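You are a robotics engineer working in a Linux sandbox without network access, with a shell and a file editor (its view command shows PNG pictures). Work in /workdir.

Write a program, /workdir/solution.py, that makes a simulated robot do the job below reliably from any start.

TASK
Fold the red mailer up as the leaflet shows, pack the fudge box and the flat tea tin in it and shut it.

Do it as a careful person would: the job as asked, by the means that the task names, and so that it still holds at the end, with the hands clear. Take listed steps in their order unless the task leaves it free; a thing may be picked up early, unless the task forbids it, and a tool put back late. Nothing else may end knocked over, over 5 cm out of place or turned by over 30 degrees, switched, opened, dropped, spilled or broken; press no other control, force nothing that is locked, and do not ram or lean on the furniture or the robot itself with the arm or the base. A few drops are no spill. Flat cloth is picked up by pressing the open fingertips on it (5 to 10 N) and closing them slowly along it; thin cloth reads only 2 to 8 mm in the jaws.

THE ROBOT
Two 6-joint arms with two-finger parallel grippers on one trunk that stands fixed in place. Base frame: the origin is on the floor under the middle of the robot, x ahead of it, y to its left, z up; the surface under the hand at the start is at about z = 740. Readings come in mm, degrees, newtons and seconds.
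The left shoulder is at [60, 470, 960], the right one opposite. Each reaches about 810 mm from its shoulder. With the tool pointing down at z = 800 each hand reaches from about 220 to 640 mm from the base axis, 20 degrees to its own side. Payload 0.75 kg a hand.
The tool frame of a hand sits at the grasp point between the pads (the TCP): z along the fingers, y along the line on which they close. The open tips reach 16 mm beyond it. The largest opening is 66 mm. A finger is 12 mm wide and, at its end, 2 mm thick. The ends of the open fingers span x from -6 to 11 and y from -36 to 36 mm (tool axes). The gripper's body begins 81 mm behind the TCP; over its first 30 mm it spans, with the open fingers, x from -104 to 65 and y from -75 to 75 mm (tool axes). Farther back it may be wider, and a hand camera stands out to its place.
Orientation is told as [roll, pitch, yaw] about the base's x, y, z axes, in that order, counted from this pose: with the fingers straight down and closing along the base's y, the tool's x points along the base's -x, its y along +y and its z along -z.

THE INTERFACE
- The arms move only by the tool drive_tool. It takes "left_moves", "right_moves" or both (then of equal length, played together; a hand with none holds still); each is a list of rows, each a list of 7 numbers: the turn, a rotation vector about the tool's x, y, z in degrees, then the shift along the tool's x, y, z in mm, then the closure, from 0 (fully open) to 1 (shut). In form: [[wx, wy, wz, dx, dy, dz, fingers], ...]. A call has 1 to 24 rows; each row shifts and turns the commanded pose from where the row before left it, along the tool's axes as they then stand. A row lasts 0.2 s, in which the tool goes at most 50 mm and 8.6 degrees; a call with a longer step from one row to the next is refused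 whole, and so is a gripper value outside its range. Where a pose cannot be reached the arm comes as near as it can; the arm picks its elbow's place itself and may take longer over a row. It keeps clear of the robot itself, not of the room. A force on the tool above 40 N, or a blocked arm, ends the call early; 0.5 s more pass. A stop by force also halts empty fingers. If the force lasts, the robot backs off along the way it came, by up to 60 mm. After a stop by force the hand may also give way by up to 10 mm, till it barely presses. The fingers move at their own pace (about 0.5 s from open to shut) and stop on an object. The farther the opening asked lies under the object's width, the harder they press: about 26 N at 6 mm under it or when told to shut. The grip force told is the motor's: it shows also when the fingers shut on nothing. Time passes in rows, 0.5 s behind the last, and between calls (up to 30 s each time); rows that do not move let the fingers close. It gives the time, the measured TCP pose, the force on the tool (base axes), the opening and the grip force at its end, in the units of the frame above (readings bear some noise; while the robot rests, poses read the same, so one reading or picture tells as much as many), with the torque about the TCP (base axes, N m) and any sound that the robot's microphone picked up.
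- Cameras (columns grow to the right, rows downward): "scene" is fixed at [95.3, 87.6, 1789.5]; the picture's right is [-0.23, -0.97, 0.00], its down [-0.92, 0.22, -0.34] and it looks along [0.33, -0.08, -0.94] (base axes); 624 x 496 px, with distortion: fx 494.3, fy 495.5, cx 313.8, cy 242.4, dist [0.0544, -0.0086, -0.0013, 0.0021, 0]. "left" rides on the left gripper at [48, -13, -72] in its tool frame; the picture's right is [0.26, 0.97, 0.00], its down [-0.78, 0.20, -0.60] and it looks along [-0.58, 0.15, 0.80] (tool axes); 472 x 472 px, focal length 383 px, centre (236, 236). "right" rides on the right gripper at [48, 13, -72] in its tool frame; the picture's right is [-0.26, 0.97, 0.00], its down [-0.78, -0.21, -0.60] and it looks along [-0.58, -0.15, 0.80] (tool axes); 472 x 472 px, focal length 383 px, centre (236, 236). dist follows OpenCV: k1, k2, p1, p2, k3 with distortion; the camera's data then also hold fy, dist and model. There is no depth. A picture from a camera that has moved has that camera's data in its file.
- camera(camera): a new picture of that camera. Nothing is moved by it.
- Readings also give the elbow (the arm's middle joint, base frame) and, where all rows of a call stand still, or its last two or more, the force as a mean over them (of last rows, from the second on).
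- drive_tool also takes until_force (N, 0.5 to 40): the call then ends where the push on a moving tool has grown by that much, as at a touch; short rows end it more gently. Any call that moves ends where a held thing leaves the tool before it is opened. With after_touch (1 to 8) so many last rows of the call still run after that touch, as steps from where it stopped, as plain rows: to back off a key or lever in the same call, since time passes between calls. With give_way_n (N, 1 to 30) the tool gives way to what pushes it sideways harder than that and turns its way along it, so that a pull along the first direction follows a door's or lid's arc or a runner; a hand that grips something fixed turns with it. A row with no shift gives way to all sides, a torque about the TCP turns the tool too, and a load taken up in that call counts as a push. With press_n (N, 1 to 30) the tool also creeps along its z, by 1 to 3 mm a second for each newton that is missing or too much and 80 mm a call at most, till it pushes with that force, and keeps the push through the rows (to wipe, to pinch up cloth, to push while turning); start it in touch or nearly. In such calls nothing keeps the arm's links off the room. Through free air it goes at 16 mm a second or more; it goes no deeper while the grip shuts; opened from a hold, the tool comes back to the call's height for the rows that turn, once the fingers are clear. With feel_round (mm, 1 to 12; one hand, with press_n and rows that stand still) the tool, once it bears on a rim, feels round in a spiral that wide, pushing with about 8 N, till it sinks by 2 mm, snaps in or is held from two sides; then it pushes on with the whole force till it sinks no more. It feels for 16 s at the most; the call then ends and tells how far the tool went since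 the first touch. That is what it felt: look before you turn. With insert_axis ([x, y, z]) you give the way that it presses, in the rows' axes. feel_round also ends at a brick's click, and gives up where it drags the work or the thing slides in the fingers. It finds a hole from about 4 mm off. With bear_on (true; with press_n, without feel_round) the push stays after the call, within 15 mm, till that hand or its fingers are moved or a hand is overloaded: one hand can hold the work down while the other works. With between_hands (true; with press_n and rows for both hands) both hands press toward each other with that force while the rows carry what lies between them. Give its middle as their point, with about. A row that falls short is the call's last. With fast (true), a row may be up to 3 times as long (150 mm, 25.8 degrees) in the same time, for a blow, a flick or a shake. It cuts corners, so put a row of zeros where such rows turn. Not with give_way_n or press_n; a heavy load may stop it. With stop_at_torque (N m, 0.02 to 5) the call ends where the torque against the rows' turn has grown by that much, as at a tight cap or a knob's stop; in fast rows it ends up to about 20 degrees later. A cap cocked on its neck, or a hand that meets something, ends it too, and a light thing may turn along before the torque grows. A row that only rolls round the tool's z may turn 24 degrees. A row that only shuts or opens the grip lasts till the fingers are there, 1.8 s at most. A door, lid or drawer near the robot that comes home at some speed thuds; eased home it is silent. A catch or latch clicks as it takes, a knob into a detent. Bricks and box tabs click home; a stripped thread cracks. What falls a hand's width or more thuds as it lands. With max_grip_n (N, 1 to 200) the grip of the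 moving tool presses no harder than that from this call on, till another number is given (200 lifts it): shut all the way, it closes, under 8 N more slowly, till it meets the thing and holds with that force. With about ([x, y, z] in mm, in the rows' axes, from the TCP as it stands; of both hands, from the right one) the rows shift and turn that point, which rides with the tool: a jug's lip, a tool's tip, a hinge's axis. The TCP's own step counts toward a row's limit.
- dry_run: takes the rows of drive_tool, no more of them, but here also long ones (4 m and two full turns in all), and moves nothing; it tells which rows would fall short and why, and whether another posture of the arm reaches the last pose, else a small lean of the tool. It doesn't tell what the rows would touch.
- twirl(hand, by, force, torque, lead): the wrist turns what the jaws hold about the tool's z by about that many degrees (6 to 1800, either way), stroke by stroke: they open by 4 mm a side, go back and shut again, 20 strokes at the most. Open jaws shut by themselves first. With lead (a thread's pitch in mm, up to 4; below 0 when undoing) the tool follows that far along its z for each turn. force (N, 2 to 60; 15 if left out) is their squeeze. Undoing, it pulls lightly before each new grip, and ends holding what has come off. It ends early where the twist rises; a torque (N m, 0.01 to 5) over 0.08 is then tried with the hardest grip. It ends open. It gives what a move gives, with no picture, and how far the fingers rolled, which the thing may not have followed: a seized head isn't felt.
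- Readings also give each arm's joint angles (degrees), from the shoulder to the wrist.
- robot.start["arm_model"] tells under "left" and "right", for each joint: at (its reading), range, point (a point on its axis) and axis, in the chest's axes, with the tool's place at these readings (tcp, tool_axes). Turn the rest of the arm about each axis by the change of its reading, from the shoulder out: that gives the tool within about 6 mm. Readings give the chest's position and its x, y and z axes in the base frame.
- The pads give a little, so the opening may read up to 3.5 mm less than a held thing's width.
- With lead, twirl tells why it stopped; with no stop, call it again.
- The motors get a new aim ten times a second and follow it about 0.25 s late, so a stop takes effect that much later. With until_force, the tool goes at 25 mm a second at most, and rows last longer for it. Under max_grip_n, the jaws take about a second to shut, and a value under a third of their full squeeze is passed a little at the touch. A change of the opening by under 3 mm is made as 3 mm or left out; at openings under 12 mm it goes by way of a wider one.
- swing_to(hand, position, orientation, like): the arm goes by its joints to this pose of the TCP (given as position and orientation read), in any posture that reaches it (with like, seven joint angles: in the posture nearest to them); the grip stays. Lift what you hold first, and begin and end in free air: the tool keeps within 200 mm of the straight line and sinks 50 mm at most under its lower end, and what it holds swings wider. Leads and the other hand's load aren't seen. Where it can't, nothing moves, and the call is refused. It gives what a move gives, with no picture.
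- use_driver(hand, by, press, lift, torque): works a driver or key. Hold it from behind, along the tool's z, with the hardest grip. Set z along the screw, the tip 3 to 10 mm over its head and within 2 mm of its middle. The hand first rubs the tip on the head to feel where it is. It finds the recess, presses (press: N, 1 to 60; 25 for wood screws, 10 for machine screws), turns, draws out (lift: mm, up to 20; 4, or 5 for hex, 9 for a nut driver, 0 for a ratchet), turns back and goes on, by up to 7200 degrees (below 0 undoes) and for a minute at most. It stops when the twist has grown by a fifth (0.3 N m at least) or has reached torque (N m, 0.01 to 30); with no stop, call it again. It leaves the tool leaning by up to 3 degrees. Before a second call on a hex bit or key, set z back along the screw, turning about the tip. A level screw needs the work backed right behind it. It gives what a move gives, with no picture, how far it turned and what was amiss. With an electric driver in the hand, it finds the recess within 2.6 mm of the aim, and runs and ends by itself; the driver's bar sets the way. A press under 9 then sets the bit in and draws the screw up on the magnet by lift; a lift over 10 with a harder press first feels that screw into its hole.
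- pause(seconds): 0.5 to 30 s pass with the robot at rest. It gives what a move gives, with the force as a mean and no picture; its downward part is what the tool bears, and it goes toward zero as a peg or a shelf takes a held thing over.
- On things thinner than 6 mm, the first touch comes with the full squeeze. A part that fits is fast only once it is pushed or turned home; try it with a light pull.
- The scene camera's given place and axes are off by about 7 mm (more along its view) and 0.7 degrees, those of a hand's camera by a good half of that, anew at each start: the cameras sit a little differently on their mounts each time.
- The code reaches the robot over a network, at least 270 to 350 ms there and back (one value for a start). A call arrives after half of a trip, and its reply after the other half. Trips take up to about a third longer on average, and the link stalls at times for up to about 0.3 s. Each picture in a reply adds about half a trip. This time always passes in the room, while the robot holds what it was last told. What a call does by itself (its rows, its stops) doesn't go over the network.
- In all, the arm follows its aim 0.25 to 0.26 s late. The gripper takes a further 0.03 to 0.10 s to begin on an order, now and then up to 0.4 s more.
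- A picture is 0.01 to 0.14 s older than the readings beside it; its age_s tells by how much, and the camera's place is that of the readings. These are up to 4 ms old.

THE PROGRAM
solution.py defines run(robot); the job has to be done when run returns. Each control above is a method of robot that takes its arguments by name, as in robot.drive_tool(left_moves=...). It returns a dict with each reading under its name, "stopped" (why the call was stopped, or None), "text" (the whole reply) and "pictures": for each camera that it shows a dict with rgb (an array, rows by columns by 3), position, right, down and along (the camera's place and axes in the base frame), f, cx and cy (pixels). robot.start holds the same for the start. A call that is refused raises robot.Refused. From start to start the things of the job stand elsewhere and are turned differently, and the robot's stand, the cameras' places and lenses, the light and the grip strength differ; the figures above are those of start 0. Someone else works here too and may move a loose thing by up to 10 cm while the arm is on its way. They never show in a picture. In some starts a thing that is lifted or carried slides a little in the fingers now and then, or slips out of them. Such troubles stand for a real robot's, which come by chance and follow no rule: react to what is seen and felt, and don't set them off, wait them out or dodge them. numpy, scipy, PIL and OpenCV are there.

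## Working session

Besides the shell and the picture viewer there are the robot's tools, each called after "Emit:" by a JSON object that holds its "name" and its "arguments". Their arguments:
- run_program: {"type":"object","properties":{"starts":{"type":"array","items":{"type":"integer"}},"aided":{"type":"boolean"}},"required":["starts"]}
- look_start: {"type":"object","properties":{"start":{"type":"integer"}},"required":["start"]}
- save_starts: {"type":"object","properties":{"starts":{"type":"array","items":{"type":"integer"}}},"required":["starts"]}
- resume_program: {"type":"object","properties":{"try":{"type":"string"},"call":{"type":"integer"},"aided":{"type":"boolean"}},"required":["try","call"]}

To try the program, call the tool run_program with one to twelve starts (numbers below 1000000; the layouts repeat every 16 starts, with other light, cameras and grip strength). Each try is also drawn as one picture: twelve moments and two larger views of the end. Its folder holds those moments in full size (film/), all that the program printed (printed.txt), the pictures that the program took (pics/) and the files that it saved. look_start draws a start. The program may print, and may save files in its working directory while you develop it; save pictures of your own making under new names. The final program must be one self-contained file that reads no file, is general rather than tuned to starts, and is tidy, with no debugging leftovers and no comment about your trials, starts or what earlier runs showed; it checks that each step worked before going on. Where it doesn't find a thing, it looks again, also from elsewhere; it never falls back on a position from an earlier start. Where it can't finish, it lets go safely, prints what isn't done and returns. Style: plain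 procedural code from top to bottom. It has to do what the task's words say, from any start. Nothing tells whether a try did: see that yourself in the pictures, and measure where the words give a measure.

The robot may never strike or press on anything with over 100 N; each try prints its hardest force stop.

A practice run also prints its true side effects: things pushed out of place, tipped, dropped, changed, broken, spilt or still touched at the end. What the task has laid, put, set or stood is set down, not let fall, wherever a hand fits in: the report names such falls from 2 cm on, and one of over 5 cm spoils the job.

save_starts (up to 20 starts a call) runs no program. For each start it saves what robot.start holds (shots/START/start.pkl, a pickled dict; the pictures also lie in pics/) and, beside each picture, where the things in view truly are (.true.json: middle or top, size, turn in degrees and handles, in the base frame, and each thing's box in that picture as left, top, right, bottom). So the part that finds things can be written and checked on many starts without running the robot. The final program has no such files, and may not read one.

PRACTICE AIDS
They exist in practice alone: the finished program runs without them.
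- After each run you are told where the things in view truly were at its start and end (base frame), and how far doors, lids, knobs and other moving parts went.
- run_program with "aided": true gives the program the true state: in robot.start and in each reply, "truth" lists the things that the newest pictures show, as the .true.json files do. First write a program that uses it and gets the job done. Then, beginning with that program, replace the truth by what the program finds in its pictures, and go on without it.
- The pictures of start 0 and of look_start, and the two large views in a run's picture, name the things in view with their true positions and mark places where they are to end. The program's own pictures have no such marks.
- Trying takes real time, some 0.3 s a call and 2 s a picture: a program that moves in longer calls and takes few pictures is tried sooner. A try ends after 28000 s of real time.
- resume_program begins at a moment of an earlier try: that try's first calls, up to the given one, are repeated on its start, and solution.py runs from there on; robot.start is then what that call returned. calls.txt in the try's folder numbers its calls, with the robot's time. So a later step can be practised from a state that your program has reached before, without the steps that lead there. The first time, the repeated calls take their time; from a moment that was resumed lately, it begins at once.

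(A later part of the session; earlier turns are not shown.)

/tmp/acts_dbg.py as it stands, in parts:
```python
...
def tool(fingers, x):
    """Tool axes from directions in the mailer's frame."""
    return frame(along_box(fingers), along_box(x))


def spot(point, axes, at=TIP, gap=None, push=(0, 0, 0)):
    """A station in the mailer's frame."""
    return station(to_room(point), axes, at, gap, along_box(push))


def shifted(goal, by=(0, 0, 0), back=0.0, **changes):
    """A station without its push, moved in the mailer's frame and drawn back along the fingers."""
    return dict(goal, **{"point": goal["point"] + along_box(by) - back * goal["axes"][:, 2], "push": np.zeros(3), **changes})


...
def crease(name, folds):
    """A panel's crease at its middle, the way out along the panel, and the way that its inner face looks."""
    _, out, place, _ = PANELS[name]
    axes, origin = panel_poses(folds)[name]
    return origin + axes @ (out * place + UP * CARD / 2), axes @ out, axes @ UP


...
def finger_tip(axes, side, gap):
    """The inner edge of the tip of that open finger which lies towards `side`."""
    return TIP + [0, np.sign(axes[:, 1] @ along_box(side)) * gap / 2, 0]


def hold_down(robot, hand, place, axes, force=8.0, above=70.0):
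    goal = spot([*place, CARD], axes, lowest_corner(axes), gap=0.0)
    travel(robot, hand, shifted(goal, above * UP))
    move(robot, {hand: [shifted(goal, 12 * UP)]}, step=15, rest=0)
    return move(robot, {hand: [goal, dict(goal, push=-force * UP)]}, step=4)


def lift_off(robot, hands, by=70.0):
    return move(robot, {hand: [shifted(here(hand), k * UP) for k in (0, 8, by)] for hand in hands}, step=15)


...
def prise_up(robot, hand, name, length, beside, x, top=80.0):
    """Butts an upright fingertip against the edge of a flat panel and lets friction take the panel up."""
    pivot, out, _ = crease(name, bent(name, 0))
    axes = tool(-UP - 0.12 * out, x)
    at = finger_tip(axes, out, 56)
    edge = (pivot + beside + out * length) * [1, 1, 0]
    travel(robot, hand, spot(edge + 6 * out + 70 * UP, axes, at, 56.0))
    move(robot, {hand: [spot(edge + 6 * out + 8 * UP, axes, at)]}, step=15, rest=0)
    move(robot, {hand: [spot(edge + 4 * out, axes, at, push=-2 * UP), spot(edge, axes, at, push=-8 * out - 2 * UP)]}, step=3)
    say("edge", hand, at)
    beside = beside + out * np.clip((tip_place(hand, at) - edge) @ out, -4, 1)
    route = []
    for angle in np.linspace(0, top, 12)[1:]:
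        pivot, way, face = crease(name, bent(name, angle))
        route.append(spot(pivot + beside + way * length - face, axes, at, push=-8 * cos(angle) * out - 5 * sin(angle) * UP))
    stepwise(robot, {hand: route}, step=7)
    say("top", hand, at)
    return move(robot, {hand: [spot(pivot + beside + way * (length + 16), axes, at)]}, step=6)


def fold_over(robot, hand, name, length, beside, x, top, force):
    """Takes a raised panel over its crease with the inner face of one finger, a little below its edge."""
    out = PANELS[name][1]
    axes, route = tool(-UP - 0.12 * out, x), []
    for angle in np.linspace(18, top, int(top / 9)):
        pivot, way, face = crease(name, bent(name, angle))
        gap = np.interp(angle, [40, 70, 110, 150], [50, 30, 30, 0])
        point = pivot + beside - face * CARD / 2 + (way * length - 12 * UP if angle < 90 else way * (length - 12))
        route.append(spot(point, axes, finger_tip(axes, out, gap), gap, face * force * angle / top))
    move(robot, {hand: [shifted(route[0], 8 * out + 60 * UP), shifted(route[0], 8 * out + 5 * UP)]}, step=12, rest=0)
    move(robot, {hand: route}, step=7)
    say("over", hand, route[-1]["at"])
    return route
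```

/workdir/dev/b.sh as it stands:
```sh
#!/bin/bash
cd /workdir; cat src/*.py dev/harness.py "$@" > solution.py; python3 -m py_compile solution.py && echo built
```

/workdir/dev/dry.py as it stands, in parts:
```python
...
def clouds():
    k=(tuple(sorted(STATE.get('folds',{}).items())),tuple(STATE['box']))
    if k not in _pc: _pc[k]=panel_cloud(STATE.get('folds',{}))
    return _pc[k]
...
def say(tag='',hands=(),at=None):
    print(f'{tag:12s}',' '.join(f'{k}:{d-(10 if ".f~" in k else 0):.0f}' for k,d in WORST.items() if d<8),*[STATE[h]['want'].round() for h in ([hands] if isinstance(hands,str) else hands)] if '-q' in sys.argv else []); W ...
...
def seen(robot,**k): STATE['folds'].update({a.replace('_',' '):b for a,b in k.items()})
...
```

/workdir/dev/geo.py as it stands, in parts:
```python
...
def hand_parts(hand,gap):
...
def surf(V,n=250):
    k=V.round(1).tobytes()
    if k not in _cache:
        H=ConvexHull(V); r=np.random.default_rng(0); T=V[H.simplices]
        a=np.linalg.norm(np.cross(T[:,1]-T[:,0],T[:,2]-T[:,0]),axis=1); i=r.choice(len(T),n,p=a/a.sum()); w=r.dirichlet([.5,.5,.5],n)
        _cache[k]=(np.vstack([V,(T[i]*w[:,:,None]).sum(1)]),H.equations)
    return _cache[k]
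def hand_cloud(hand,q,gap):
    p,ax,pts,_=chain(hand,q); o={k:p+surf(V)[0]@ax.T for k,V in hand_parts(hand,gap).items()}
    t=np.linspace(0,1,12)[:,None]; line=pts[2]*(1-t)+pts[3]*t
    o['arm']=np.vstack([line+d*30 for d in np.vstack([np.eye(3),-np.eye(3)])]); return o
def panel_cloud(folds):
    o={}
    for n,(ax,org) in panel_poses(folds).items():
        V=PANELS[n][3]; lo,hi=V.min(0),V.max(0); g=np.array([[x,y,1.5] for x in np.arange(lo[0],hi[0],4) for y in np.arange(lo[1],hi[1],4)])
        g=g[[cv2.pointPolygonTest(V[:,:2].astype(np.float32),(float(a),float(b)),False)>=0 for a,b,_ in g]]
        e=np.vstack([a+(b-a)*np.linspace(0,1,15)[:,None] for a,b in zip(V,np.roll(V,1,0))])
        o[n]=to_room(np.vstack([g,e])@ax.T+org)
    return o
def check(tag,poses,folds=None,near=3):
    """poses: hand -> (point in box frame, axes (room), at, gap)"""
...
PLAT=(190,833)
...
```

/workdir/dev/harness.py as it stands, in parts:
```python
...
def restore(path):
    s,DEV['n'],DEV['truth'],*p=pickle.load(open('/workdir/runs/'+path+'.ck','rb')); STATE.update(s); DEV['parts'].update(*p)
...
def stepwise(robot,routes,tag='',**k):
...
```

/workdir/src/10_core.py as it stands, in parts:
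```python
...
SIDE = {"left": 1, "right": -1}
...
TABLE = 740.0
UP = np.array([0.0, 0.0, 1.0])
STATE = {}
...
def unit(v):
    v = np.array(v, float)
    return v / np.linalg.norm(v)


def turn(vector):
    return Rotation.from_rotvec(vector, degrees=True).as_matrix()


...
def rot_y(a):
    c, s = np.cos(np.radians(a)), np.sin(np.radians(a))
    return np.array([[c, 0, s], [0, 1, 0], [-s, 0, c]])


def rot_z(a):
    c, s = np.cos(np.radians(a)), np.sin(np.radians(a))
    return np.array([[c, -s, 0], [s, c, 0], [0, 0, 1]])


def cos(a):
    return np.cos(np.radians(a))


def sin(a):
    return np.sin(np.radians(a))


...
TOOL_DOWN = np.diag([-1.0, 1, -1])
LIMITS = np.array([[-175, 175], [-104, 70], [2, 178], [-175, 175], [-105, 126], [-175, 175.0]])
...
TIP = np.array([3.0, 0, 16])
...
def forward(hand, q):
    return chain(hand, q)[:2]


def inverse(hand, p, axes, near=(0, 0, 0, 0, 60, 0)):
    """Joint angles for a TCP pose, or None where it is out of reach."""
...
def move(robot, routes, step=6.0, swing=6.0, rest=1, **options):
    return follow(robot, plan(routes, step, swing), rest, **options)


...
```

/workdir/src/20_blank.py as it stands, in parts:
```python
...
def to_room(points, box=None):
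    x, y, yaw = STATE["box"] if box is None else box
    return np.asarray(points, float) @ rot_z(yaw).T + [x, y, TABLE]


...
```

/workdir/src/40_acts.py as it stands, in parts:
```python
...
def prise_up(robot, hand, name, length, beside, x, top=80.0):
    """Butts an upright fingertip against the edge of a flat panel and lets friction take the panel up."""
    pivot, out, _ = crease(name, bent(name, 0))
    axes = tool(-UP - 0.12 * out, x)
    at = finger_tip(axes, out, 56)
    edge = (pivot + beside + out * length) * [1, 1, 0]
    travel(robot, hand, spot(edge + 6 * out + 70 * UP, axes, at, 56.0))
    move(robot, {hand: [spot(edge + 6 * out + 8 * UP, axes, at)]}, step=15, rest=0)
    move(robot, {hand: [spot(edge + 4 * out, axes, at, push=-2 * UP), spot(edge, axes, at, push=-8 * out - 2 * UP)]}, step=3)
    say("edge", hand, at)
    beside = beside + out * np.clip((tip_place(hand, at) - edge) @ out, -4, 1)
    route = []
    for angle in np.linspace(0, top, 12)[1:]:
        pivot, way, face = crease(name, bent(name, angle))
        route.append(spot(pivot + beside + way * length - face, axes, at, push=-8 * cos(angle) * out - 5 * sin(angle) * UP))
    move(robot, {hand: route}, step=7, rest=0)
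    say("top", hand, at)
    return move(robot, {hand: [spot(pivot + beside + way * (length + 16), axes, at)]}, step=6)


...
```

Emit:
{"name": "resume_program", "arguments": {"try": "runs/009_start13", "call": 39, "aided": true}}

```text
start 13: the program ran to its end; ended at 145 s after 33 calls; force stops 0; side effects: gift mailer front is still touched; gift mailer back is still touched; picture: runs/019_start13/film.png
truly, at the start (base frame, mm): red mailer middle [330.0, -1.0, 741.0], turned -79.0 degrees; fudge box middle [269.0, 352.0, 748.0], turned 148.0 degrees; red mailer inside top [334.0, 0.0, 743.0], turned -79.0 degrees; flat tea tin middle [351.0, -321.0, 748.0], turned 112.0 degrees; red mailer left back ear middle [387.0, 120.0, 741.0], turned to 0.0 degrees (shut 90.0, open 0.0); red mailer left lid wing middle [468.0, 126.0, 741.0], turned to 0.0 degrees (shut 90.0, open 0.0); red mailer left inner wall middle [295.0, 177.0, 741.0], turned to -0.0 degrees (shut 90.0, open 0.0); red mailer right outer wall middle [353.0, -116.0, 741.0], turned to -0.0 degrees (shut 90.0, open 0.0); red mailer left wall top middle [301.0, 146.0, 741.0], turned to -0.0 degrees (shut 90.0, open 0.0); red mailer right wall top middle [360.0, -148.0, 741.0], turned to -0.0 degrees (shut 90.0, open 0.0); red mailer right front ear middle [274.0, -122.0, 741.0], turned to -0.0 degrees (shut 90.0, open 0.0); red mailer right inner wall middle [366.0, -179.0, 741.0], turned to -0.0 degrees (shut 90.0, open 0.0); red mailer left outer wall middle [308.0, 114.0, 741.0], turned to -0.0 degrees (shut 90.0, open 0.0); red mailer right back ear middle [429.0, -91.0, 741.0], turned to 0.0 degrees (shut 90.0, open 0.0); red mailer front wall middle [252.0,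 -17.0, 741.0], turned to 0.0 degrees (shut 90.0, open 0.0); red mailer back wall middle [410.0, 15.0, 741.0], turned to -0.0 degrees (shut 90.0, open 0.0)
truly, at the end (base frame, mm): red mailer middle [374.0, -25.0, 761.0], turned -118.0 degrees; fudge box middle [269.0, 352.0, 748.0], turned 148.0 degrees; red mailer inside top [378.0, -27.0, 761.0], turned -118.0 degrees; flat tea tin middle [351.0, -321.0, 748.0], turned 112.0 degrees; red mailer back wall middle [442.0, -62.0, 742.0], turned to 21.7 degrees (shut 90.0, open 0.0); red mailer front wall middle [311.0, 8.0, 797.0], turned to 11.3 degrees (shut 90.0, open 0.0); red mailer lid middle [511.0, -99.0, 741.0], turned to 0.5 degrees (shut 90.0, open 0.0); red mailer left front ear middle [362.0, 103.0, 796.0], turned to 0.1 degrees (shut 90.0, open 0.0); red mailer left back ear middle [491.0, 34.0, 742.0], turned to 0.2 degrees (shut 90.0, open 0.0); red mailer left lid wing middle [558.0, -12.0, 742.0], turned to 0.4 degrees (shut 90.0, open 0.0); red mailer left outer wall middle [429.0, 78.0, 761.0], turned to 0.2 degrees (shut 90.0, open 0.0); red mailer tuck flap middle [578.0, -134.0, 742.0], turned to -0.0 degrees (shut 90.0, open 0.0); red mailer right lid wing middle [465.0, -185.0, 742.0], turned to 0.1 degrees (shut 90.0, open 0.0); red mailer left wall top middle [444.0, 107.0, 761.0], turned to 0.1 degrees (shut 90.0, open 0.0); red mailer right back ear middle [390.0, -156.0, 742.0], turned to 0.1 degrees (shut 90.0, open 0.0); red mailer right front ear middle [261.0, -87.0, 796.0], turned to 0.0 degrees (shut 90.0, open 0.0)
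truly, parts that move: red mailer left back ear turns from 90 (shut) to 0 (open) degrees: 0 at the start, 0 to 0.2 on the way, 0.2 at the end; red mailer left lid wing turns from 90 (shut) to 0 (open) degrees: 0 at the start, 0 to 0.4 on the way, 0.4 at the end; red mailer left inner wall turns from 90 (shut) to 0 (open) degrees: -0 at the start, -0 to -0 on the way, 0 at the end; red mailer right outer wall turns from 90 (shut) to 0 (open) degrees: -0 at the start, -0 to -0 on the way, 0 at the end; red mailer left wall top turns from 90 (shut) to 0 (open) degrees: -0 at the start, -0 to 0.1 on the way, 0.1 at the end; red mailer right wall top turns from 90 (shut) to 0 (open) degrees: -0 at the start, -0 to -0 on the way, 0 at the end; red mailer right front ear turns from 90 (shut) to 0 (open) degrees: -0 at the start, -0 to -0 on the way, 0 at the end; red mailer right inner wall turns from 90 (shut) to 0 (open) degrees: -0 at the start, -0 to -0 on the way, 0 at the end
 -0.5] F[-5. -5. 10.] r:[97.5 40.3  3.7] e[4.3 2.9 0.7] F[-1.  5.  2.] |  box 353 -9 741 yaw -114 tilt 0
9 l:[-93.4  15.7   2.5] e[-2.9 -3.  -0.5] F[-6. -5. 10.] r:[97.5 40.2  3.8] e[3.7 2.2 0.8] F[1. 4. 4.] |  box 356 -9 741 yaw -120 tilt 0
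[54] slid |  box 355 -9 742 yaw -120 tilt 0
[ 353.1   -6.1 -119.6]
[57] hold r:[-41.2  98.1   6.1] e[-0.7  2.7  0.8] F[ 2. -1. 13.] |  box 356 -9 742 yaw -120 tilt 0
[60] edge l:[ -39.8 -106.6    0.7] e[0.2 3.2 0.7] F[ -3. -11.   2.] |  box 357 -11 742 yaw -119 tilt 0
0 l:[ -42.  -107.9    7.1] e[ 0.2  1.2 -0.8] F[-1. -9. -3.] r:[-39.8  98.3   6. ] e[-0.2  5.8  0.6] F[-1.  2. 14.] | B=2 box 358 -11 743 yaw -119 tilt 2
1 l:[ -41.8 -107.7   13.4] e[ 0.3  0.6 -1.8] F[ 1. -8. -3.] r:[-39.8  98.2   6. ] e[-0.2  6.2  0.6] F[-1.  2. 15.] | B=4 box 358 -11 745 yaw -119 tilt 4
2 l:[ -42.1 -107.5   19. ] e[ 0.4 -1.1 -3.3] F[ 0. -9. -2.] r:[-40.4  97.9   6. ] e[-0.2  6.2  0.6] F[-1.  2. 15.] | B=6 box 358 -12 747 yaw -119 tilt 6
3 l:[ -42.1 -107.3   24.7] e[ 0.5 -3.5 -4.3] F[ 1. -9. -2.] r:[-40.3  97.5   6. ] e[-0.2  6.3  0.6] F[-1.  2. 14.] | B=7 F=3 box 359 -12 748 yaw -119 tilt 8
4 l:[ -41.8 -106.    29.6] e[ 0.4 -5.6 -5.7] F[  0. -10.  -2.] r:[-39.9  97.8   6.1] e[-0.1  7.1  0.7] F[-1.  3. 14.] | B=9 F=4 box 359 -12 750 yaw -119 tilt 9
5 l:[ -42.  -105.    35.5] e[ 1.1 -6.9 -5.5] F[  1. -11.  -1.] r:[-40.4  97.2   6. ] e[0.2 8.8 0.6] F[-1.  4. 15.] | B=10 F=5 box 361 -14 751 yaw -119 tilt 11
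6 l:[ -41.2 -103.8   39.9] e[ 2.4 -9.1 -6.2] F[ -3. -16.   2.] r:[-40.4  97.1   6. ] e[ 0.5 10.7  0.6] F[-1.  5. 14.] | B=11 F=6 box 363 -15 752 yaw -119 tilt 12
7 l:[ -41.1 -103.2   42.6] e[  2.9 -11.3  -7.9] F[ -2. -18.   3.] r:[-40.8  96.8   6. ] e[ 0.7 13.5  0.7] F[-1.  6. 14.] | B=12 F=8 box 365 -17 753 yaw -119 tilt 12
8 l:[ -40.5 -102.1   44.7] e[  4.6 -14.3  -9.4] F[ -3. -19.   3.] r:[-41.4  96.9   6.1] e[ 1.  16.   0.7] F[-0.  6. 15.] | B=12 F=10 box 367 -19 753 yaw -119 tilt 12
9 l:[ -41.7 -101.5   46.5] e[  6.  -17.7 -10.4] F[ -3. -21.   4.] r:[-40.4  96.8   6. ] e[ 1.3 18.6  0.6] F[-1.  8. 15.] | B=12 F=12 box 369 -22 753 yaw -118 tilt 12
10 l:[ -41.5 -100.6   47.1] e[  7.1 -21.2 -11.7] F[ -2. -23.   5.] r:[-40.7  97.1   6. ] e[ 2.  21.7  0.7] F[-1.  9. 14.] | B=12 F=12 box 371 -24 753 yaw -118 tilt 12
[71] top l:[-32.9 -80.5  47.1] e[  7.1 -21.2 -11.7] F[ -2. -23.   5.] | B=12 F=12 box 371 -24 753 yaw -118 tilt 12
[72] free l:[-32.7 -44.7  74.5] e[  7.3 -11.3  -3.5] F[ 1. -8.  0.] | B=22 F=11 box 374 -25 761 yaw -118 tilt 22
```

```bash
cd /workdir && head -12 runs/019_start13/printed.txt; grep -h -i "F=" runs/01[0-6]*/printed.txt | head -40 | cut -c1-200
```

```text
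[-92.4  13.1] [92.4 56.9]
0 l:[-93.9  11.3   2.5] e[-1.4 -1.2 -0.5] F[-4. -3. 10.] r:[91.4 53.8  3.5] e[-1.  -2.4  0.5] F[ 1. -4. 10.] |  box 331 -1 741 yaw -79 tilt 0
1 l:[-93.8  11.5   2.4] e[-1.7 -7.5 -0.6] F[-4. -6. 10.] r:[94.5 52.   3.7] e[-0.2  0.5  0.7] F[-3.  5.  2.] |  box 331 -2 741 yaw -81 tilt 0
2 l:[-94.1  13.    2.5] e[-1.8 -7.4 -0.5] F[-4. -6. 10.] r:[95.4 50.2  3.7] e[0.8 1.8 0.7] F[-2.  4.  3.] |  box 333 -3 741 yaw -85 tilt 0
3 l:[-94.1  13.4   2.4] e[-1.3 -7.2 -0.6] F[-4. -6. 11.] r:[95.9 48.3  3.9] e[2.2 0.9 0.9] F[-1.  5.  4.] |  box 336 -4 741 yaw -90 tilt 0
4 l:[-94.4  13.3   2.5] e[-2.1 -6.8 -0.5] F[-4. -4.  9.] r:[96.4 46.6  3.8] e[2.6 1.2 0.8] F[-2.  5.  2.] |  box 339 -5 741 yaw -95 tilt 0
5 l:[-94.   13.6   2.5] e[-2.5 -5.7 -0.5] F[-5. -6. 12.] r:[96.9 46.1  3.7] e[3.1 2.6 0.7] F[0. 4. 4.] |  box 342 -5 741 yaw -100 tilt 0
6 l:[-93.9  14.7   2.3] e[-1.3 -3.9 -0.7] F[-8. -6. 12.] r:[96.7 43.2  3.8] e[3.4 1.7 0.8] F[-0.  4.  3.] |  box 346 -7 741 yaw -105 tilt 0
7 l:[-93.4  14.5   2.6] e[-1.9 -3.8 -0.4] F[-7. -6. 11.] r:[97.1 42.7  3.8] e[3.8 2.9 0.8] F[-1.  4.  2.] |  box 350 -7 741 yaw -110 tilt 0
8 l:[-93.5  16.4   2.5] e[-2.1 -3.4 -0.5] F[-5. -5. 10.] r:[97.5 40.3  3.7] e[4.3 2.9 0.7] F[-1.  5.  2.] |  box 353 -9 741 yaw -114 tilt 0
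9 l:[-93.4  15.7   2.5] e[-2.9 -3.  -0.5] F[-6. -5. 10.] r:[97.5 40.2  3.8] e[3.7 2.2 0.8] F[1. 4. 4.] |  box 356 -9 741 yaw -120 tilt 0
[54] slid |  box 355 -9 742 yaw -120 tilt 0
```

```bash
cd /workdir && cat > dev/e13.py <<'E'
def main(robot):
    restore('019_start13/54'); seen(robot)
    H=tool([-.45,-.7,-1],[0,-1,0])
    hold_down(robot,'right',[-40,0],H,11); say('hold','right')
    prise_up(robot,'left','front',58.3,[-40,0,0],[1,0,0]); say('free','left'); seen(robot,front=40)
    lift_off(robot,['right'],15)
    H=tool([-.75,-.6,-1],[0,-1,0])
    hold_down(robot,'right',[-10,26],H,11,20); say('hold','right'); seen(robot)
    route=fold_over(robot,'left','front',58.3,[-50,0,0],[1,0,0],157,5)
    move(robot,{'left':[shifted(r) for r in route[:-8:-2]]+[shifted(route[-8],[0,-10,30])]},step=10); say('rest','left')
    seen(robot,front=87); lift_off(robot,SIDE,80); say('up')
E
python3 dev/dry.py dev/e13.py | grep -v '^\w* *$'; sed -i 's/    move(robot, {hand: route}, step=7)$/    stepwise(robot, {hand: route}, step=7)/' /tmp/acts_dbg.py;  dev/b.sh /tmp/acts_dbg.py dev/e13.py
```

```text
hold         hands:2
edge         hands:-3
top          hands:-9
free         hands:-8
hold         hands:-9
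built
```

```bash
cd /workdir && cat >> dev/geo.py <<'E'
def tilted(tilt,toward,roll):
    """tool whose top leans by tilt toward box heading `toward`; x (small camera side) toward box heading roll"""
    f=-np.array([sin(tilt)*cos(toward),sin(tilt)*sin(toward),cos(tilt)]); k=np.cross([0,0,-1],f)
    R=turn(unit(k)*tilt) if tilt else np.eye(3)
    return f,R@[cos(roll),sin(roll),0]
def margins(hand,q,gap,clouds,tree=None,skip=()):
    p,ax=forward(hand,q); cl=hand_cloud(hand,q,gap); A=np.vstack(list(cl.values()))
    m={'table':min(v[:,2].min() for k,v in cl.items() if k[0]!='f')-TABLE-3,'plat':np.maximum(A[:,0]-PLAT[0],A[:,2]-PLAT[1]).min(),
       'leaf':(600+0.2*(A[:,2]-TABLE)-A[:,0]).min(),'lim':2*min((q-LIMITS[:,0]).min(),(LIMITS[:,1]-q).min()),'sing':2*(abs(q[4])-8),'reach':1.5*(q[2]-35)}
    if tree is not None: m['hands']=tree.query(A)[0].min()-5
    for n,C in clouds.items():
        L=(C-p)@ax
        for k,V in hand_parts(hand,gap).items():
            if k[0]=='f' and n in skip: continue
            E=surf(V)[1]; d=(L@E[:,:3].T+E[:,3]).max(1).min()-1.5
            m[k+'~'+n]=d*2+8 if k[0]=='f' else d
    return m
def standing(folds_list):
    o={}
    for f in folds_list:
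        for n,C in panel_cloud(f).items():
            if C[:,2].max()>TABLE+5: o[n]=np.vstack([o[n],C[::2]]) if n in o else C[::2]
    return o
def qof(hand,pt,ax,at,near=(0,0,0,0,60,0)): return inverse(hand,to_room(pt)-ax@np.array(at,float),ax,near)
def best(hand,pts,others,folds_list,tilts=range(10,51,10),towards=range(0,360,20),rolls=range(0,360,30),gap=0,skip=(),show=4,cap=25):
    tree=cKDTree(np.vstack([v for h,pt,ax,at,g in others for v in hand_cloud(h,qof(h,pt,ax,at),g).values()])) if others else None
    cl=standing(folds_list); R=[]
    for t in tilts:
        for w in towards:
            for r in rolls:
                f,x=tilted(t,w,r); ax=tool(f,x); worst=(1e9,'')
                for pt in pts:
                    q=qof(hand,pt,ax,TIP)
                    if q is None: worst=(-99,'');break
                    m=margins(hand,q,gap,cl,tree,skip); worst=min(worst,min((v,k) for k,v in m.items()))
                    if worst[0]<-10: break
                if worst[0]>-10: R.append((min(worst[0],cap)-t*0.1,worst,t,w,r,q))
    R.sort(key=lambda a:-a[0])
    for a in R[:show]: print(f'  {a[1][0]:.0f} {a[1][1]} tilt {a[2]} toward {a[3]} roll {a[4]} q{a[5].round()}')
E
cat > /tmp/g1.py <<'E'
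exec(open('/workdir/dev/geo.py').read())
STATE['box']=np.array([350,0,-125.])
ax=tool([0,.12,-1],[1,0,0]); at=finger_tip(ax,[0,-1,0],56)
print('prise'); best('right',[[-40,2,3]],[('left',[-40,-51.5-58*cos(t),58*sin(t)],ax,at,56) for t in (0,40,60,80)]+[('left',[-40,-58,72],ax,at,56)],[{'front':t} for t in (40,80)],tilts=(30,40,50))
for tl in (.12,.45):
  ax=tool([0,tl,-1],[1,0,0])
  print('sweep',tl); best('right',[[0,28,3]],[('left',[-45,-51.5-46*cos(t),3+46*sin(t)],ax,finger_tip(ax,[0,-1,0],g),g) for t,g in ((70,30),(110,30),(130,15),(160,0))],[{'front':t} for t in (90,120,140,160)],tilts=(20,30,40,50))
E
time python3 /tmp/g1.py
```

```text
prise
  17 hands tilt 50 toward 40 roll 0 q[ 46.  51.  87.  83.  36. -78.]
  9 hands tilt 40 toward 60 roll 210 q[ 45.  56.  69.  50.  52. 109.]
  8 hands tilt 40 toward 60 roll 300 q[45. 57. 68. 50. 52. 20.]
  7 hands tilt 40 toward 20 roll 180 q[ 53.  46.  92.  72.  15. 111.]
sweep 0.12
  20 hands tilt 40 toward 80 roll 180 q[ 41.  58.  64.  44.  68. 145.]
  18 hands tilt 40 toward 80 roll 210 q[ 41.  58.  64.  44.  69. 115.]
  18 table tilt 50 toward 40 roll 0 q[ 41.  46.  97.  88.  38. -88.]
  15 hands tilt 30 toward 20 roll 180 q[ 51.  41.  95.  38.  19. 142.]
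sweep 0.45
  28 hands tilt 30 toward 40 roll 210 q[ 47.  44.  89.  43.  33. 108.]
  29 hands tilt 30 toward 60 roll 210 q[ 45.  49.  79.  39.  49. 114.]
  26 hands tilt 30 toward 60 roll 270 q[45. 49. 78. 39. 49. 55.]
  29 lim tilt 30 toward 80 roll 210 q[ 44.  55.  65.  34.  65. 123.]
real	0m12.670s
user	0m12.799s
sys	0m0.100s
```

```bash
cd /workdir && python3 - <<'E'
s=open('src/40_acts.py').read()
s=s.replace('''def spot(''','''def leaning(tilt, toward, roll):
    """Axes of a tool whose top leans towards a heading in the mailer's frame, and whose x has the heading `roll`."""
    return rot_z(STATE["box"][2] + toward) @ rot_y(tilt) @ rot_z(roll - toward - 180) @ TOOL_DOWN


def spot(''',1)
s=s.replace('''    axes = tool(-UP - 0.12 * out, x)
    at = finger_tip(axes, out, 56)''','''    axes = tool(-UP - 0.14 * out, x)
    at = finger_tip(axes, out, 44)''').replace("axes, at, 56.0))","axes, at, 44.0))")
s=s.replace('''    axes, route = tool(-UP - 0.12 * out, x), []
''','''    route = []
''').replace('''        gap = np.interp(angle, [40, 70, 110, 150], [50, 30, 30, 0])
''','''        gap = np.interp(angle, [40, 70, 110, 150], [44, 20, 20, 0])
        axes = tool(-UP - np.interp(angle, [60, 130], [0.14, 0.42]) * out, x)
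''')
open('src/40_acts.py','w').write(s)
open('/tmp/acts_dbg.py','w').write(s.replace("    move(robot, {hand: route}, step=7, rest=0)\n","    stepwise(robot, {hand: route}, step=7)\n").replace("    move(robot, {hand: route}, step=7)\n","    stepwise(robot, {hand: route}, step=7)\n"))
E
cat > dev/e13.py <<'E'
def main(robot):
    restore('019_start13/54'); seen(robot)
    H=leaning(38,55,210)
    hold_down(robot,'right',[-40,8],H,11); say('hold','right')
    prise_up(robot,'left','front',58.3,[-40,0,0],[1,0,0],72); say('free','left'); seen(robot,front=35)
    lift_off(robot,['right'],15)
    H=leaning(32,55,210)
    hold_down(robot,'right',[-10,27],H,11,20); say('hold','right'); seen(robot)
    route=fold_over(robot,'left','front',58.3,[-50,0,0],[1,0,0],157,5)
    move(robot,{'left':[shifted(r) for r in route[:-8:-2]]+[shifted(route[-8],[0,-10,30])]},step=10); say('rest','left')
    seen(robot,front=87); lift_off(robot,SIDE,80); say('up')
E
python3 dev/dry.py dev/e13.py | grep -v '^\w* *$';  dev/b.sh /tmp/acts_dbg.py dev/e13.py
```

```text
edge         hands:4
built
```

Emit:
{"name": "resume_program", "arguments": {"try": "runs/019_start13", "call": 54, "aided": true}}

```text
start 13: the program ran to its end; ended at 186 s after 42 calls; force stops 0; side effects: none; picture: runs/020_start13/film.png
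truly, at the start (base frame, mm): red mailer middle [330.0, -1.0, 741.0], turned -79.0 degrees; fudge box middle [269.0, 352.0, 748.0], turned 148.0 degrees; red mailer inside top [334.0, 0.0, 743.0], turned -79.0 degrees; flat tea tin middle [351.0, -321.0, 748.0], turned 112.0 degrees; red mailer left back ear middle [387.0, 120.0, 741.0], turned to 0.0 degrees (shut 90.0, open 0.0); red mailer left lid wing middle [468.0, 126.0, 741.0], turned to 0.0 degrees (shut 90.0, open 0.0); red mailer left inner wall middle [295.0, 177.0, 741.0], turned to -0.0 degrees (shut 90.0, open 0.0); red mailer right outer wall middle [353.0, -116.0, 741.0], turned to -0.0 degrees (shut 90.0, open 0.0); red mailer left wall top middle [301.0, 146.0, 741.0], turned to -0.0 degrees (shut 90.0, open 0.0); red mailer right wall top middle [360.0, -148.0, 741.0], turned to -0.0 degrees (shut 90.0, open 0.0); red mailer right front ear middle [274.0, -122.0, 741.0], turned to -0.0 degrees (shut 90.0, open 0.0); red mailer right inner wall middle [366.0, -179.0, 741.0], turned to -0.0 degrees (shut 90.0, open 0.0); red mailer left outer wall middle [308.0, 114.0, 741.0], turned to -0.0 degrees (shut 90.0, open 0.0); red mailer right back ear middle [429.0, -91.0, 741.0], turned to 0.0 degrees (shut 90.0, open 0.0); red mailer front wall middle [252.0, -17.0, 741.0], turned to 0.0 degrees (shut 90.0, open 0.0); red mailer back wall middle [410.0, 15.0, 741.0], turned to -0.0 degrees (shut 90.0, open 0.0)
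truly, at the end (base frame, mm): red mailer middle [357.0, -11.0, 742.0], turned -119.0 degrees; fudge box middle [269.0, 352.0, 748.0], turned 148.0 degrees; red mailer inside top [360.0, -13.0, 743.0], turned -119.0 degrees; flat tea tin middle [351.0, -321.0, 748.0], turned 112.0 degrees; red mailer back wall middle [427.0, -51.0, 742.0], turned to 0.0 degrees (shut 90.0, open 0.0); red mailer left back ear middle [478.0, 44.0, 742.0], turned to 0.1 degrees (shut 90.0, open 0.0); red mailer left outer wall middle [414.0, 91.0, 742.0], turned to 0.1 degrees (shut 90.0, open 0.0); red mailer front wall middle [287.0, 28.0, 742.0], turned to 0.1 degrees (shut 90.0, open 0.0); red mailer lid middle [496.0, -89.0, 742.0], turned to -0.0 degrees (shut 90.0, open 0.0); red mailer right back ear middle [373.0, -144.0, 742.0], turned to 0.1 degrees (shut 90.0, open 0.0); red mailer right outer wall middle [300.0, -114.0, 742.0], turned to 0.0 degrees (shut 90.0, open 0.0); red mailer left wall top middle [430.0, 119.0, 742.0], turned to 0.0 degrees (shut 90.0, open 0.0); red mailer left lid wing middle [544.0, -4.0, 742.0], turned to 0.1 degrees (shut 90.0, open 0.0); red mailer right wall top middle [284.0, -142.0, 742.0], turned to 0.0 degrees (shut 90.0, open 0.0); red mailer right lid wing middle [448.0, -175.0, 742.0], turned to 0.0 degrees (shut 90.0, open 0.0); red mailer right front ear middle [235.0, -67.0, 742.0], turned to 0.0 degrees (shut 90.0, open 0.0)
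truly, parts that move: red mailer left back ear turns from 90 (shut) to 0 (open) degrees: 0 at the start, 0 to 0.1 on the way, 0.1 at the end; red mailer left lid wing turns from 90 (shut) to 0 (open) degrees: 0 at the start, 0 to 0.1 on the way, 0.1 at the end; red mailer left inner wall turns from 90 (shut) to 0 (open) degrees: -0 at the start, -0 to -0 on the way, 0 at the end; red mailer right outer wall turns from 90 (shut) to 0 (open) degrees: -0 at the start, -0 to -0 on the way, 0 at the end; red mailer left wall top turns from 90 (shut) to 0 (open) degrees: -0 at the start, -0 to 0.1 on the way, 0 at the end; red mailer right wall top turns from 90 (shut) to 0 (open) degrees: -0 at the start, -0 to -0 on the way, 0 at the end; red mailer right front ear turns from 90 (shut) to 0 (open) degrees: -0 at the start, -0 to -0 on the way, 0 at the end; red mailer right inner wall turns from 90 (shut) to 0 (open) degrees: -0 at the start, -0 to -0 on the way, 0 at the end
 4.  0. 20.] |  box 357 -11 741 yaw -119 tilt 0
2 l:[ -51.2 -100.3   22.7] e[-1.2 -0.4  0.7] F[-1.  0. -2.] r:[-14.3  24.9   6.6] e[-0.3  1.5  0.9] F[ 2.  0. 19.] |  box 357 -11 741 yaw -119 tilt 0
3 l:[-50.8 -93.5  29.8] e[-0.8  1.   0.8] F[ 1. -0. -2.] r:[-14.3  24.9   6.6] e[-0.3  1.5  0.9] F[ 4. -0. 19.] |  box 357 -11 741 yaw -119 tilt 0
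4 l:[-50.7 -86.2  36.4] e[-0.7  1.8  1.4] F[ 0. -0. -2.] r:[-14.3  24.9   6.6] e[-0.3  1.5  0.9] F[ 3.  0. 19.] |  box 357 -11 741 yaw -119 tilt 0
5 l:[-51.3 -78.6  42.9] e[-1.3  2.1  2.9] F[ 1.  1. -2.] r:[-14.3  24.9   6.6] e[-0.3  1.5  0.9] F[ 4. -0. 20.] |  box 357 -11 741 yaw -119 tilt 0
6 l:[-52.1 -71.4  45. ] e[-2.1  1.3  1.2] F[ 1.  4. -1.] r:[-14.3  24.9   6.6] e[-0.3  1.5  0.9] F[ 4.  0. 19.] |  box 357 -11 741 yaw -119 tilt 0
7 l:[-51.2 -62.2  48.3] e[-1.2  2.1  1.9] F[ 1.  1. -2.] r:[-14.3  24.9   6.6] e[-0.3  1.5  0.9] F[ 2.  0. 19.] |  box 357 -11 741 yaw -119 tilt 0
8 l:[-51.6 -53.8  50.2] e[-1.6  1.7  2.5] F[-1. -3.  1.] r:[-14.3  24.9   6.6] e[-0.3  1.5  0.9] F[ 3. -0. 20.] |  box 357 -11 741 yaw -119 tilt 0
9 l:[-51.  -45.   51.2] e[-1.   3.   3.5] F[-1. -2.  1.] r:[-14.3  24.9   6.6] e[-0.3  1.5  0.9] F[ 3.  1. 20.] |  box 357 -11 741 yaw -119 tilt 0
10 l:[-51.  -37.7  49.8] e[-1.   3.3  3.2] F[-1. -2.  1.] r:[-14.3  24.9   6.6] e[-0.3  1.5  0.9] F[ 3.  0. 20.] |  box 357 -11 741 yaw -119 tilt 0
11 l:[-52.3 -34.4  43.7] e[-2.3 -0.1 -0.9] F[1. 0. 2.] r:[-14.4  24.8   6.6] e[-0.4  1.5  0.9] F[ 3.  0. 19.] |  box 357 -11 741 yaw -119 tilt 0
12 l:[-52.8 -28.9  39.7] e[-2.8 -0.8 -1.7] F[-1.  0.  1.] r:[-14.4  24.8   6.6] e[-0.4  1.5  0.9] F[ 2.  0. 20.] |  box 357 -11 741 yaw -119 tilt 0
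13 l:[-52.8 -24.4  32.5] e[-3.  -2.2 -5. ] F[0. 1. 1.] r:[-14.3  24.9   6.6] e[-0.4  1.5  0.9] F[ 2.  0. 21.] |  box 357 -11 741 yaw -119 tilt 0
14 l:[-52.3 -17.8  28.8] e[-2.4 -0.6 -3.9] F[-1. -3.  1.] r:[-14.3  24.9   6.6] e[-0.4  1.5  0.9] F[ 3. -1. 20.] |  box 357 -11 741 yaw -119 tilt 0
15 l:[-53.6 -14.7  21.5] e[-3.7 -1.9 -5.6] F[-1. -3.  0.] r:[-14.3  24.9   6.6] e[-0.4  1.5  0.9] F[ 2.  1. 20.] |  box 357 -11 741 yaw -119 tilt 0
16 l:[-54.5 -13.4  13. ] e[-4.6 -4.  -8. ] F[-2. -3.  1.] r:[-14.3  24.9   6.6] e[-0.4  1.5  0.9] F[ 2.  0. 19.] |  box 357 -11 741 yaw -119 tilt 0
[94] over l:[-54.6 -13.4  13. ] e[-4.6 -4.  -8. ] F[-2. -3.  1.] |  box 357 -11 741 yaw -119 tilt 0
[95] rest l:[-50.2 -51.   77.2] e[-0.2 -2.7 -3.2] F[ 1.  3. -2.] |  box 357 -11 741 yaw -119 tilt 0
[96] up |  box 357 -11 742 yaw -119 tilt 0
```

```bash
cd /workdir && head -22 runs/020_start13/printed.txt
```

```text
[57] hold r:[-44.3   5.2   7.1] e[-1.3  0.1  0.9] F[-0.  0. 18.] |  box 355 -9 741 yaw -120 tilt 0
[60] edge l:[ -41.8 -107.6    1. ] e[-1.8  2.2  1. ] F[ -4. -14.   5.] |  box 356 -9 741 yaw -120 tilt 0
0 l:[ -42.9 -107.2    4.5] e[-1.4  0.3 -2.6] F[ 0. -9. -4.] r:[-44.2   5.9   7.2] e[-1.4  1.   1. ] F[-1.  2. 19.] | F=3 box 356 -9 741 yaw -119 tilt 0
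1 l:[ -42.9 -107.5    9.4] e[-1.   0.3 -4.4] F[-1. -8. -5.] r:[-44.4   5.5   7.2] e[-1.3  1.9  1. ] F[-0.  2. 16.] | F=8 box 357 -10 741 yaw -119 tilt 0
2 l:[ -42.7 -106.7   14. ] e[-0.9 -0.6 -6.1] F[ 1. -7. -5.] r:[-44.4   5.8   7.2] e[-1.3  2.1  1. ] F[ 0.  2. 17.] | F=13 box 357 -10 741 yaw -119 tilt 0
3 l:[-44.1 -97.2  27.7] e[-2.4  6.3  1.4] F[-1. -0. -2.] r:[-44.4   5.8   7.3] e[-1.3  2.1  1.1] F[ 1.  2. 17.] |  box 357 -10 741 yaw -119 tilt 0
4 l:[-44.9 -94.9  32.9] e[-3.3  5.5  0.8] F[ 0.  1. -2.] r:[-44.4   5.7   7.3] e[-1.3  2.1  1.1] F[ 1.  1. 18.] |  box 357 -10 741 yaw -119 tilt 0
5 l:[-44.2 -91.7  37.8] e[-2.6  4.9  0.2] F[ 0. -0. -3.] r:[-44.4   5.7   7.3] e[-1.3  2.1  1.1] F[-0. -0. 18.] |  box 357 -10 741 yaw -119 tilt 0
6 l:[-43.  -88.1  44.2] e[-1.5  4.   1.5] F[-1.  0. -1.] r:[-44.4   5.8   7.3] e[-1.3  2.1  1.1] F[ 0.  1. 18.] |  box 357 -10 741 yaw -119 tilt 0
7 l:[-44.5 -83.7  45.1] e[-3.1  3.4 -1.9] F[-1. -3.  0.] r:[-44.4   5.8   7.3] e[-1.3  2.1  1.1] F[ 0. -0. 16.] |  box 357 -10 741 yaw -119 tilt 0
8 l:[-43.9 -79.6  47.7] e[-2.4  2.1 -3.2] F[-1. -4.  1.] r:[-44.4   5.8   7.3] e[-1.3  2.1  1.1] F[-1.  0. 17.] |  box 357 -10 741 yaw -119 tilt 0
9 l:[-44.1 -75.   48.7] e[-2.8  0.8 -5.5] F[-1. -4.  1.] r:[-44.4   5.8   7.3] e[-1.3  2.1  1.1] F[-1. -0. 17.] |  box 357 -10 741 yaw -119 tilt 0
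10 l:[-42.9 -71.5  50.1] e[-1.6 -1.8 -6.5] F[-1. -4.  1.] r:[-44.4   5.8   7.3] e[-1.3  2.1  1.1] F[ 1.  1. 17.] |  box 357 -10 741 yaw -119 tilt 0
[71] top l:[-41.6 -70.1  50.1] e[-1.6 -1.8 -6.5] F[-1. -4.  1.] |  box 357 -10 741 yaw -119 tilt 0
[72] free l:[-42.1 -53.8  72.1] e[-2.1 -3.3 -3.2] F[ 1.  3. -1.] |  box 357 -10 741 yaw -119 tilt 0
[76] hold r:[-13.3  25.3   6.7] e[-0.1  1.5  1. ] F[ 3.  0. 19.] |  box 357 -11 741 yaw -119 tilt 0
0 l:[ -49.3 -108.     6.4] e[ 0.7 -0.6  0.3] F[-2. -2.  1.] r:[-14.2  24.8   6.6] e[-0.2  1.4  0.9] F[ 3. -1. 20.] |  box 357 -11 741 yaw -119 tilt 0
1 l:[ -50.9 -102.8   15.6] e[-0.9  1.5  1.2] F[ 1. -1. -3.] r:[-14.3  24.9   6.6] e[-0.3  1.5  0.9] F[ 4.  0. 20.] |  box 357 -11 741 yaw -119 tilt 0
2 l:[ -51.2 -100.3   22.7] e[-1.2 -0.4  0.7] F[-1.  0. -2.] r:[-14.3  24.9   6.6] e[-0.3  1.5  0.9] F[ 2.  0. 19.] |  box 357 -11 741 yaw -119 tilt 0
3 l:[-50.8 -93.5  29.8] e[-0.8  1.   0.8] F[ 1. -0. -2.] r:[-14.3  24.9   6.6] e[-0.3  1.5  0.9] F[ 4. -0. 19.] |  box 357 -11 741 yaw -119 tilt 0
4 l:[-50.7 -86.2  36.4] e[-0.7  1.8  1.4] F[ 0. -0. -2.] r:[-14.3  24.9   6.6] e[-0.3  1.5  0.9] F[ 3.  0. 19.] |  box 357 -11 741 yaw -119 tilt 0
5 l:[-51.3 -78.6  42.9] e[-1.3  2.1  2.9] F[ 1.  1. -2.] r:[-14.3  24.9   6.6] e[-0.3  1.5  0.9] F[ 4. -0. 20.] |  box 357 -11 741 yaw -119 tilt 0
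```

```bash
cd /workdir && cat > /tmp/g1.py <<'E'
exec(open('/workdir/dev/geo.py').read())
STATE['box']=np.array([335,10,-90.]); STATE['folds']={}
for x in ([0,-1,0],[0,1,0]):
  ax=tool([-.14,0,-1],x); at=finger_tip(ax,[1,0,0],44)
  check('prise',{'right':([85+47,-66,0],ax,at,44)})
def ear_grip(w,B,E,phi,flip,deep=9,r=42):
    f={w:B,f'right {w} ear':E}
    _,out,_=crease(f'right {w} ear',f); hp,up,_=crease(w,f)
    return hp+[85,0,0]+up*r+out*deep,tool(-out*cos(phi)-up*sin(phi),flip*(out*sin(phi)-up*cos(phi))),f
for flip in (-1,1):
  for B,E in ((0,45),(30,40),(60,25),(90,0),(120,-20),(140,-32),(157,-40)):
    o=''
    for phi in range(-10,91,10):
        p,ax,f=ear_grip('front',B,E,phi,flip); q=qof('right',p,ax,TIP)
        if q is None: o+=' --'; continue
        m=margins('right',q,3,standing([f]),skip=['right front ear','front']); m.pop('lim'); v,k=min((v,k) for k,v in m.items())
        if v>5: o+=f' {phi}:{v:.0f}{k[:2]}{q[3:].round()}'.replace('. ',' ').replace('  ',' ').replace('.]',']')
    print(flip,B,o)
E
time python3 /tmp/g1.py
```

```text
prise | r q[ 58.  31. 109.   8.  34.  52.] low 89(rail) plat 17 xmax 376
prise | r q[  59.   31.  109.    8.   33. -127.] low 86(cam) plat 7 xmax 331
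-1 0  -10:6pl[100 38 -50]
-1 30  0:11ta[ 91 52 -25] 10:18pl[103 42 -31] 20:11pl[119 32 -41]
-1 60  30:16pl[112 41 -10] 40:5pl[116 28 -8]
-1 90  40:18pl[114 37 28] 50:18pl[94 26 51] 60:21pl[57 22 90] 70:32pl[ 25 28 123] 80:41pl[ 9 39 141] 90:48pl[ -0 52 150]
-1 120  30:12ta[116 43 59] 40:35ta[92 37 82] 50:52pl[ 67 39 106] 60:64pl[ 48 46 125] 70:70ca[ 36 56 137] 80:72ca[ 28 68 145] 90:58re[ 22 81 150]
-1 140  20:10pl[120 40 77] 30:29pl[ 94 38 101] 40:44ta[ 71 43 122] 50:51ta[ 56 52 136] 60:54ta[ 46 64 145] 70:51ta[ 39 76 152] 80:45ta[ 35 89 157] 90:25re[ 32 104 161]
-1 157  10:9pl[121 35 94] 20:29pl[ 93 37 118] 30:35ta[ 73 45 135] 40:35ta[ 60 55 147] 50:31ta[ 51 67 154] 60:25ta[ 46 80 160] 70:18ta[ 43 93 164] 80:8ta[ 43 108 170] --
1 0 
1 30  -10:11ta[-96 -63 -22] 0:17pl[-88 -52 -26] 10:9pl[-76 -42 -32] 20:6pl[-59 -32 -42]
1 60  10:5ta[-77 -64 -12] 20:17pl[-73 -53 -11] 30:6pl[-68 -40 -9]
1 90  20:12ta[-54 -64  9] 30:19pl[-58 -50 17] 40:18pl[-67 -36 30] 50:18pl[-88 -25 54] 60:29pl[ 55 22 -88] 70:38pl[ 24 29 -55] 80:44pl[ 8 40 -38] 90:48pl[ -0 52 -30]
1 120  10:13ta[-36 -66 34] 20:29ta[-48 -53 44] 30:43pl[-65 -42 60] 40:53pl[ 91 37 -96] 50:62si[ 66 39 -72] 60:69ca[ 48 47 -54] 70:70ca[ 36 57 -42] 80:72ca[ 28 69 -34] 90:55re[ 22 82 -29]
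1 140  0:12ta[-21 -59 48] 10:23ta[-38 -47 60] 20:33ta[-61 -39 79] 30:41ta[ 92 38 -78] 40:48ta[ 70 44 -57] 50:52ta[ 55 53 -43] 60:53ta[ 45 64 -34] 70:48ta[ 39 77 -27] 80:41ta[ 35 90 -22] 90:20re[ 33 105 -18]
1 157  -10:11ta[-11 -47 58] 0:20ta[-33 -38 73] 10:27ta[119 34 -84] 20:32ta[ 91 37 -61] 30:35ta[ 72 45 -44] 40:33ta[ 59 56 -33] 50:28ta[ 51 68 -25] 60:20ta[ 46 81 -20] 70:11ta[ 43 94 -15] --
real	0m5.932s
user	0m5.880s
sys	0m0.153s
```

```bash
cd /workdir && cat > /tmp/g1.py <<'E'
exec(open('/workdir/dev/geo.py').read())
STATE['folds']={}
def ear_grip(w,B,E,phi,flip,deep=9,r=42):
    f={w:B,f'right {w} ear':E}
    _,out,_=crease(f'right {w} ear',f); hp,up,_=crease(w,f)
    return hp+[85,0,0]+up*r+out*deep,tool(-out*cos(phi)-up*sin(phi),flip*(out*sin(phi)-up*cos(phi))),f
for yaw in (-75,-65):
  STATE['box']=np.array([333,10,yaw])
  ax=tool([-.14,0,-1],[0,-1,0]); at=finger_tip(ax,[1,0,0],44)
  for y in (-66,66): check('prise',{'right':([85+47,y,0],ax,at,44)})
  for w,flip,near,T in (('front',-1,[0,0,0,90,50,0],((0,45,0),(30,40,15),(60,25,32),(90,0,45),(120,-10,45),(140,-20,42),(157,-30,38))),
                        ('back',1,[0,0,0,-90,-50,100],((0,45,0),(30,40,15),(60,25,28),(90,0,30),(120,-20,30),(140,-30,28),(157,-35,24)))):
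    for B,E,phi in T:
        p,ax,f=ear_grip(w,B,E,phi,flip); q=near=qof('right',p,ax,TIP,near)
        if w=='back': f['front']=88
        m=margins('right',q,3,standing([f]),skip=[f'right {w} ear',w]); print(yaw,w,B,q.round(),*[f'{k}:{v:.0f}' for k,v in m.items() if v<30])
E
time python3 /tmp/g1.py
```

```text
prise | r q[ 53.  33. 106.  10.  37.  30.] low 89(rail) plat 44 xmax 413
prise | r q[44. 49. 72.  8. 55. 24.] low 89(rail) plat 164 xmax 541
-75 front 0 [ 42.  34. 124.  92.  39. -57.] table:20 plat:28
-75 front 30 [ 38.  34. 119.  81.  46. -25.] table:30
-75 front 60 [ 37.  33. 119.  83.  47.   2.] table:23
-75 front 90 [ 38.  31. 117.  77.  42.  48.]
-75 front 120 [35. 40. 99. 60. 59. 91.]
-75 front 140 [ 33.  46.  90.  57.  68. 114.] table:26
-75 front 157 [ 33.  51.  84.  54.  73. 135.] table:17
-75 back 0 [  32.   53.   77. -121.  -52.  158.] table:20
-75 back 30 [  32.   47.   86. -112.  -47.  127.]
-75 back 60 [  31.   45.   92. -103.  -50.   89.] f+~right wing:28 f-~right wing:28
-75 back 90 [  30.   47.   93. -101.  -59.   47.] f+~right wing:22 f-~right wing:22 rail~right wing:27 d405~right wing:26
-75 back 120 [  32.   43.   98. -104.  -54.   14.] f+~right wing:24 f-~right wing:25 rail~right wing:29 d405~right wing:28
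-75 back 140 [  34.   40.  104. -100.  -45.  -10.] f+~right wing:28 f-~right wing:29
-75 back 157 [ 36.  38. 110. -87. -40. -37.] table:24
prise | r q[ 50.  34. 102.  11.  41.  17.] low 89(rail) plat 67 xmax 436
prise | r q[44. 54. 61.  9. 62. 15.] low 89(rail) plat 164 xmax 556
-65 front 0 [ 37.  37. 115.  74.  46. -50.] table:20
-65 front 30 [ 35.  37. 110.  66.  54. -21.] table:30
-65 front 60 [ 34.  37. 109.  69.  55.   7.] table:23
-65 front 90 [ 35.  35. 107.  64.  51.  51.]
-65 front 120 [34. 46. 87. 51. 69. 92.]
-65 front 140 [ 33.  53.  76.  49.  78. 116.] table:26
-65 front 157 [ 34.  58.  68.  48.  84. 137.] table:17 lim:24
-65 back 0 [  33.   61.   59. -129.  -64.  163.] table:20 leaf:13 lim:17
-65 back 30 [  33.   54.   71. -121.  -58.  132.]
-65 back 60 [  31.   52.   77. -114.  -59.   96.] f+~right wing:28 f-~right wing:28
-65 back 90 [  30.   53.   77. -111.  -68.   55.] f+~right wing:22 f-~right wing:22 rail~right wing:27 d405~right wing:26
-65 back 120 [  31.   49.   84. -115.  -63.   20.] f+~right wing:24 f-~right wing:25 rail~right wing:29 d405~right wing:28
-65 back 140 [  33.   45.   92. -112.  -54.   -5.] f+~right wing:28 f-~right wing:29
-65 back 157 [  34.   43.  100. -103.  -47.  -29.] table:24
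real	0m1.172s
user	0m1.297s
sys	0m0.092s
```

```bash
cd /workdir && cat > /tmp/g1.py <<'E'
exec(open('/workdir/dev/geo.py').read())
STATE['folds']={}
STATE['box']=np.array([333,10,-77.])
ax=tool([-.14,0,-1],[0,-1,0]); at=finger_tip(ax,[1,0,0],44)
oth=[('right',[85+r*cos(t),y,r*sin(t)],ax,at,44) for y in (-65,65) for t,r in ((0,47),(60,47),(95,47),(95,62))]
for x in (-10,-30):
  print(x); best('left',[[x,-4,3],[x,-4,60]],oth,[{'front':90},{'back':60},{'back':80}],tilts=(20,30,40),towards=range(140,260,15))
E
time python3 /tmp/g1.py
```

```text
-10
  5 rail~lid tilt 20 toward 200 roll 0 q[ 60.  32.  95.  -2.  33. 164.]
  1 rail~left wing tilt 30 toward 185 roll 30 q[ 56.  29. 104.  25.  19. 168.]
  2 plat tilt 40 toward 185 roll 90 q[ 55.  29. 111. -96. -11. -11.]
  0 cam~lid tilt 20 toward 170 roll 90 q[  55.   33.   92.   17.   38. -123.]
-30
  8 rail~left wing tilt 20 toward 200 roll 30 q[  59.   29.  101.   -1.   30. -167.]
  6 sing tilt 30 toward 185 roll 120 q[  56.   27.  108.   28.   18. -106.]
  5 rail~left wing tilt 20 toward 200 roll 0 q[ 59.  29. 101.  -1.  30. 163.]
  6 plat tilt 30 toward 185 roll 90 q[  56.   27.  109.   28.   18. -136.]
real	0m16.075s
user	0m16.167s
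sys	0m0.135s
```

```bash
cd /workdir && sed -i "s/,{'back':80}\]/]/; s/for x in (-10,-30)/for x in (-15,-35)/" /tmp/g1.py && python3 /tmp/g1.py
```

```text
-15
  17 rail~front tilt 20 toward 185 roll 0 q[ 57.  31.  96.   9.  33. 153.]
  12 hands tilt 20 toward 200 roll 0 q[ 59.  31.  97.  -2.  32. 164.]
  11 hands tilt 20 toward 170 roll 0 q[ 55.  33.  94.  17.  38. 145.]
  10 hands tilt 30 toward 170 roll 90 q[  53.   30.  102.   38.   27. -145.]
-35
  18 rail~left wing tilt 20 toward 185 roll 0 q[ 56.  29. 101.  10.  31. 151.]
  16 hands tilt 20 toward 200 roll 0 q[ 59.  28. 102.  -1.  30. 163.]
  15 cam~left back ear tilt 30 toward 170 roll 120 q[  52.   28.  106.   41.   26. -119.]
  13 f+~front tilt 20 toward 200 roll 30 q[  59.   28.  102.   -1.   30. -167.]
```

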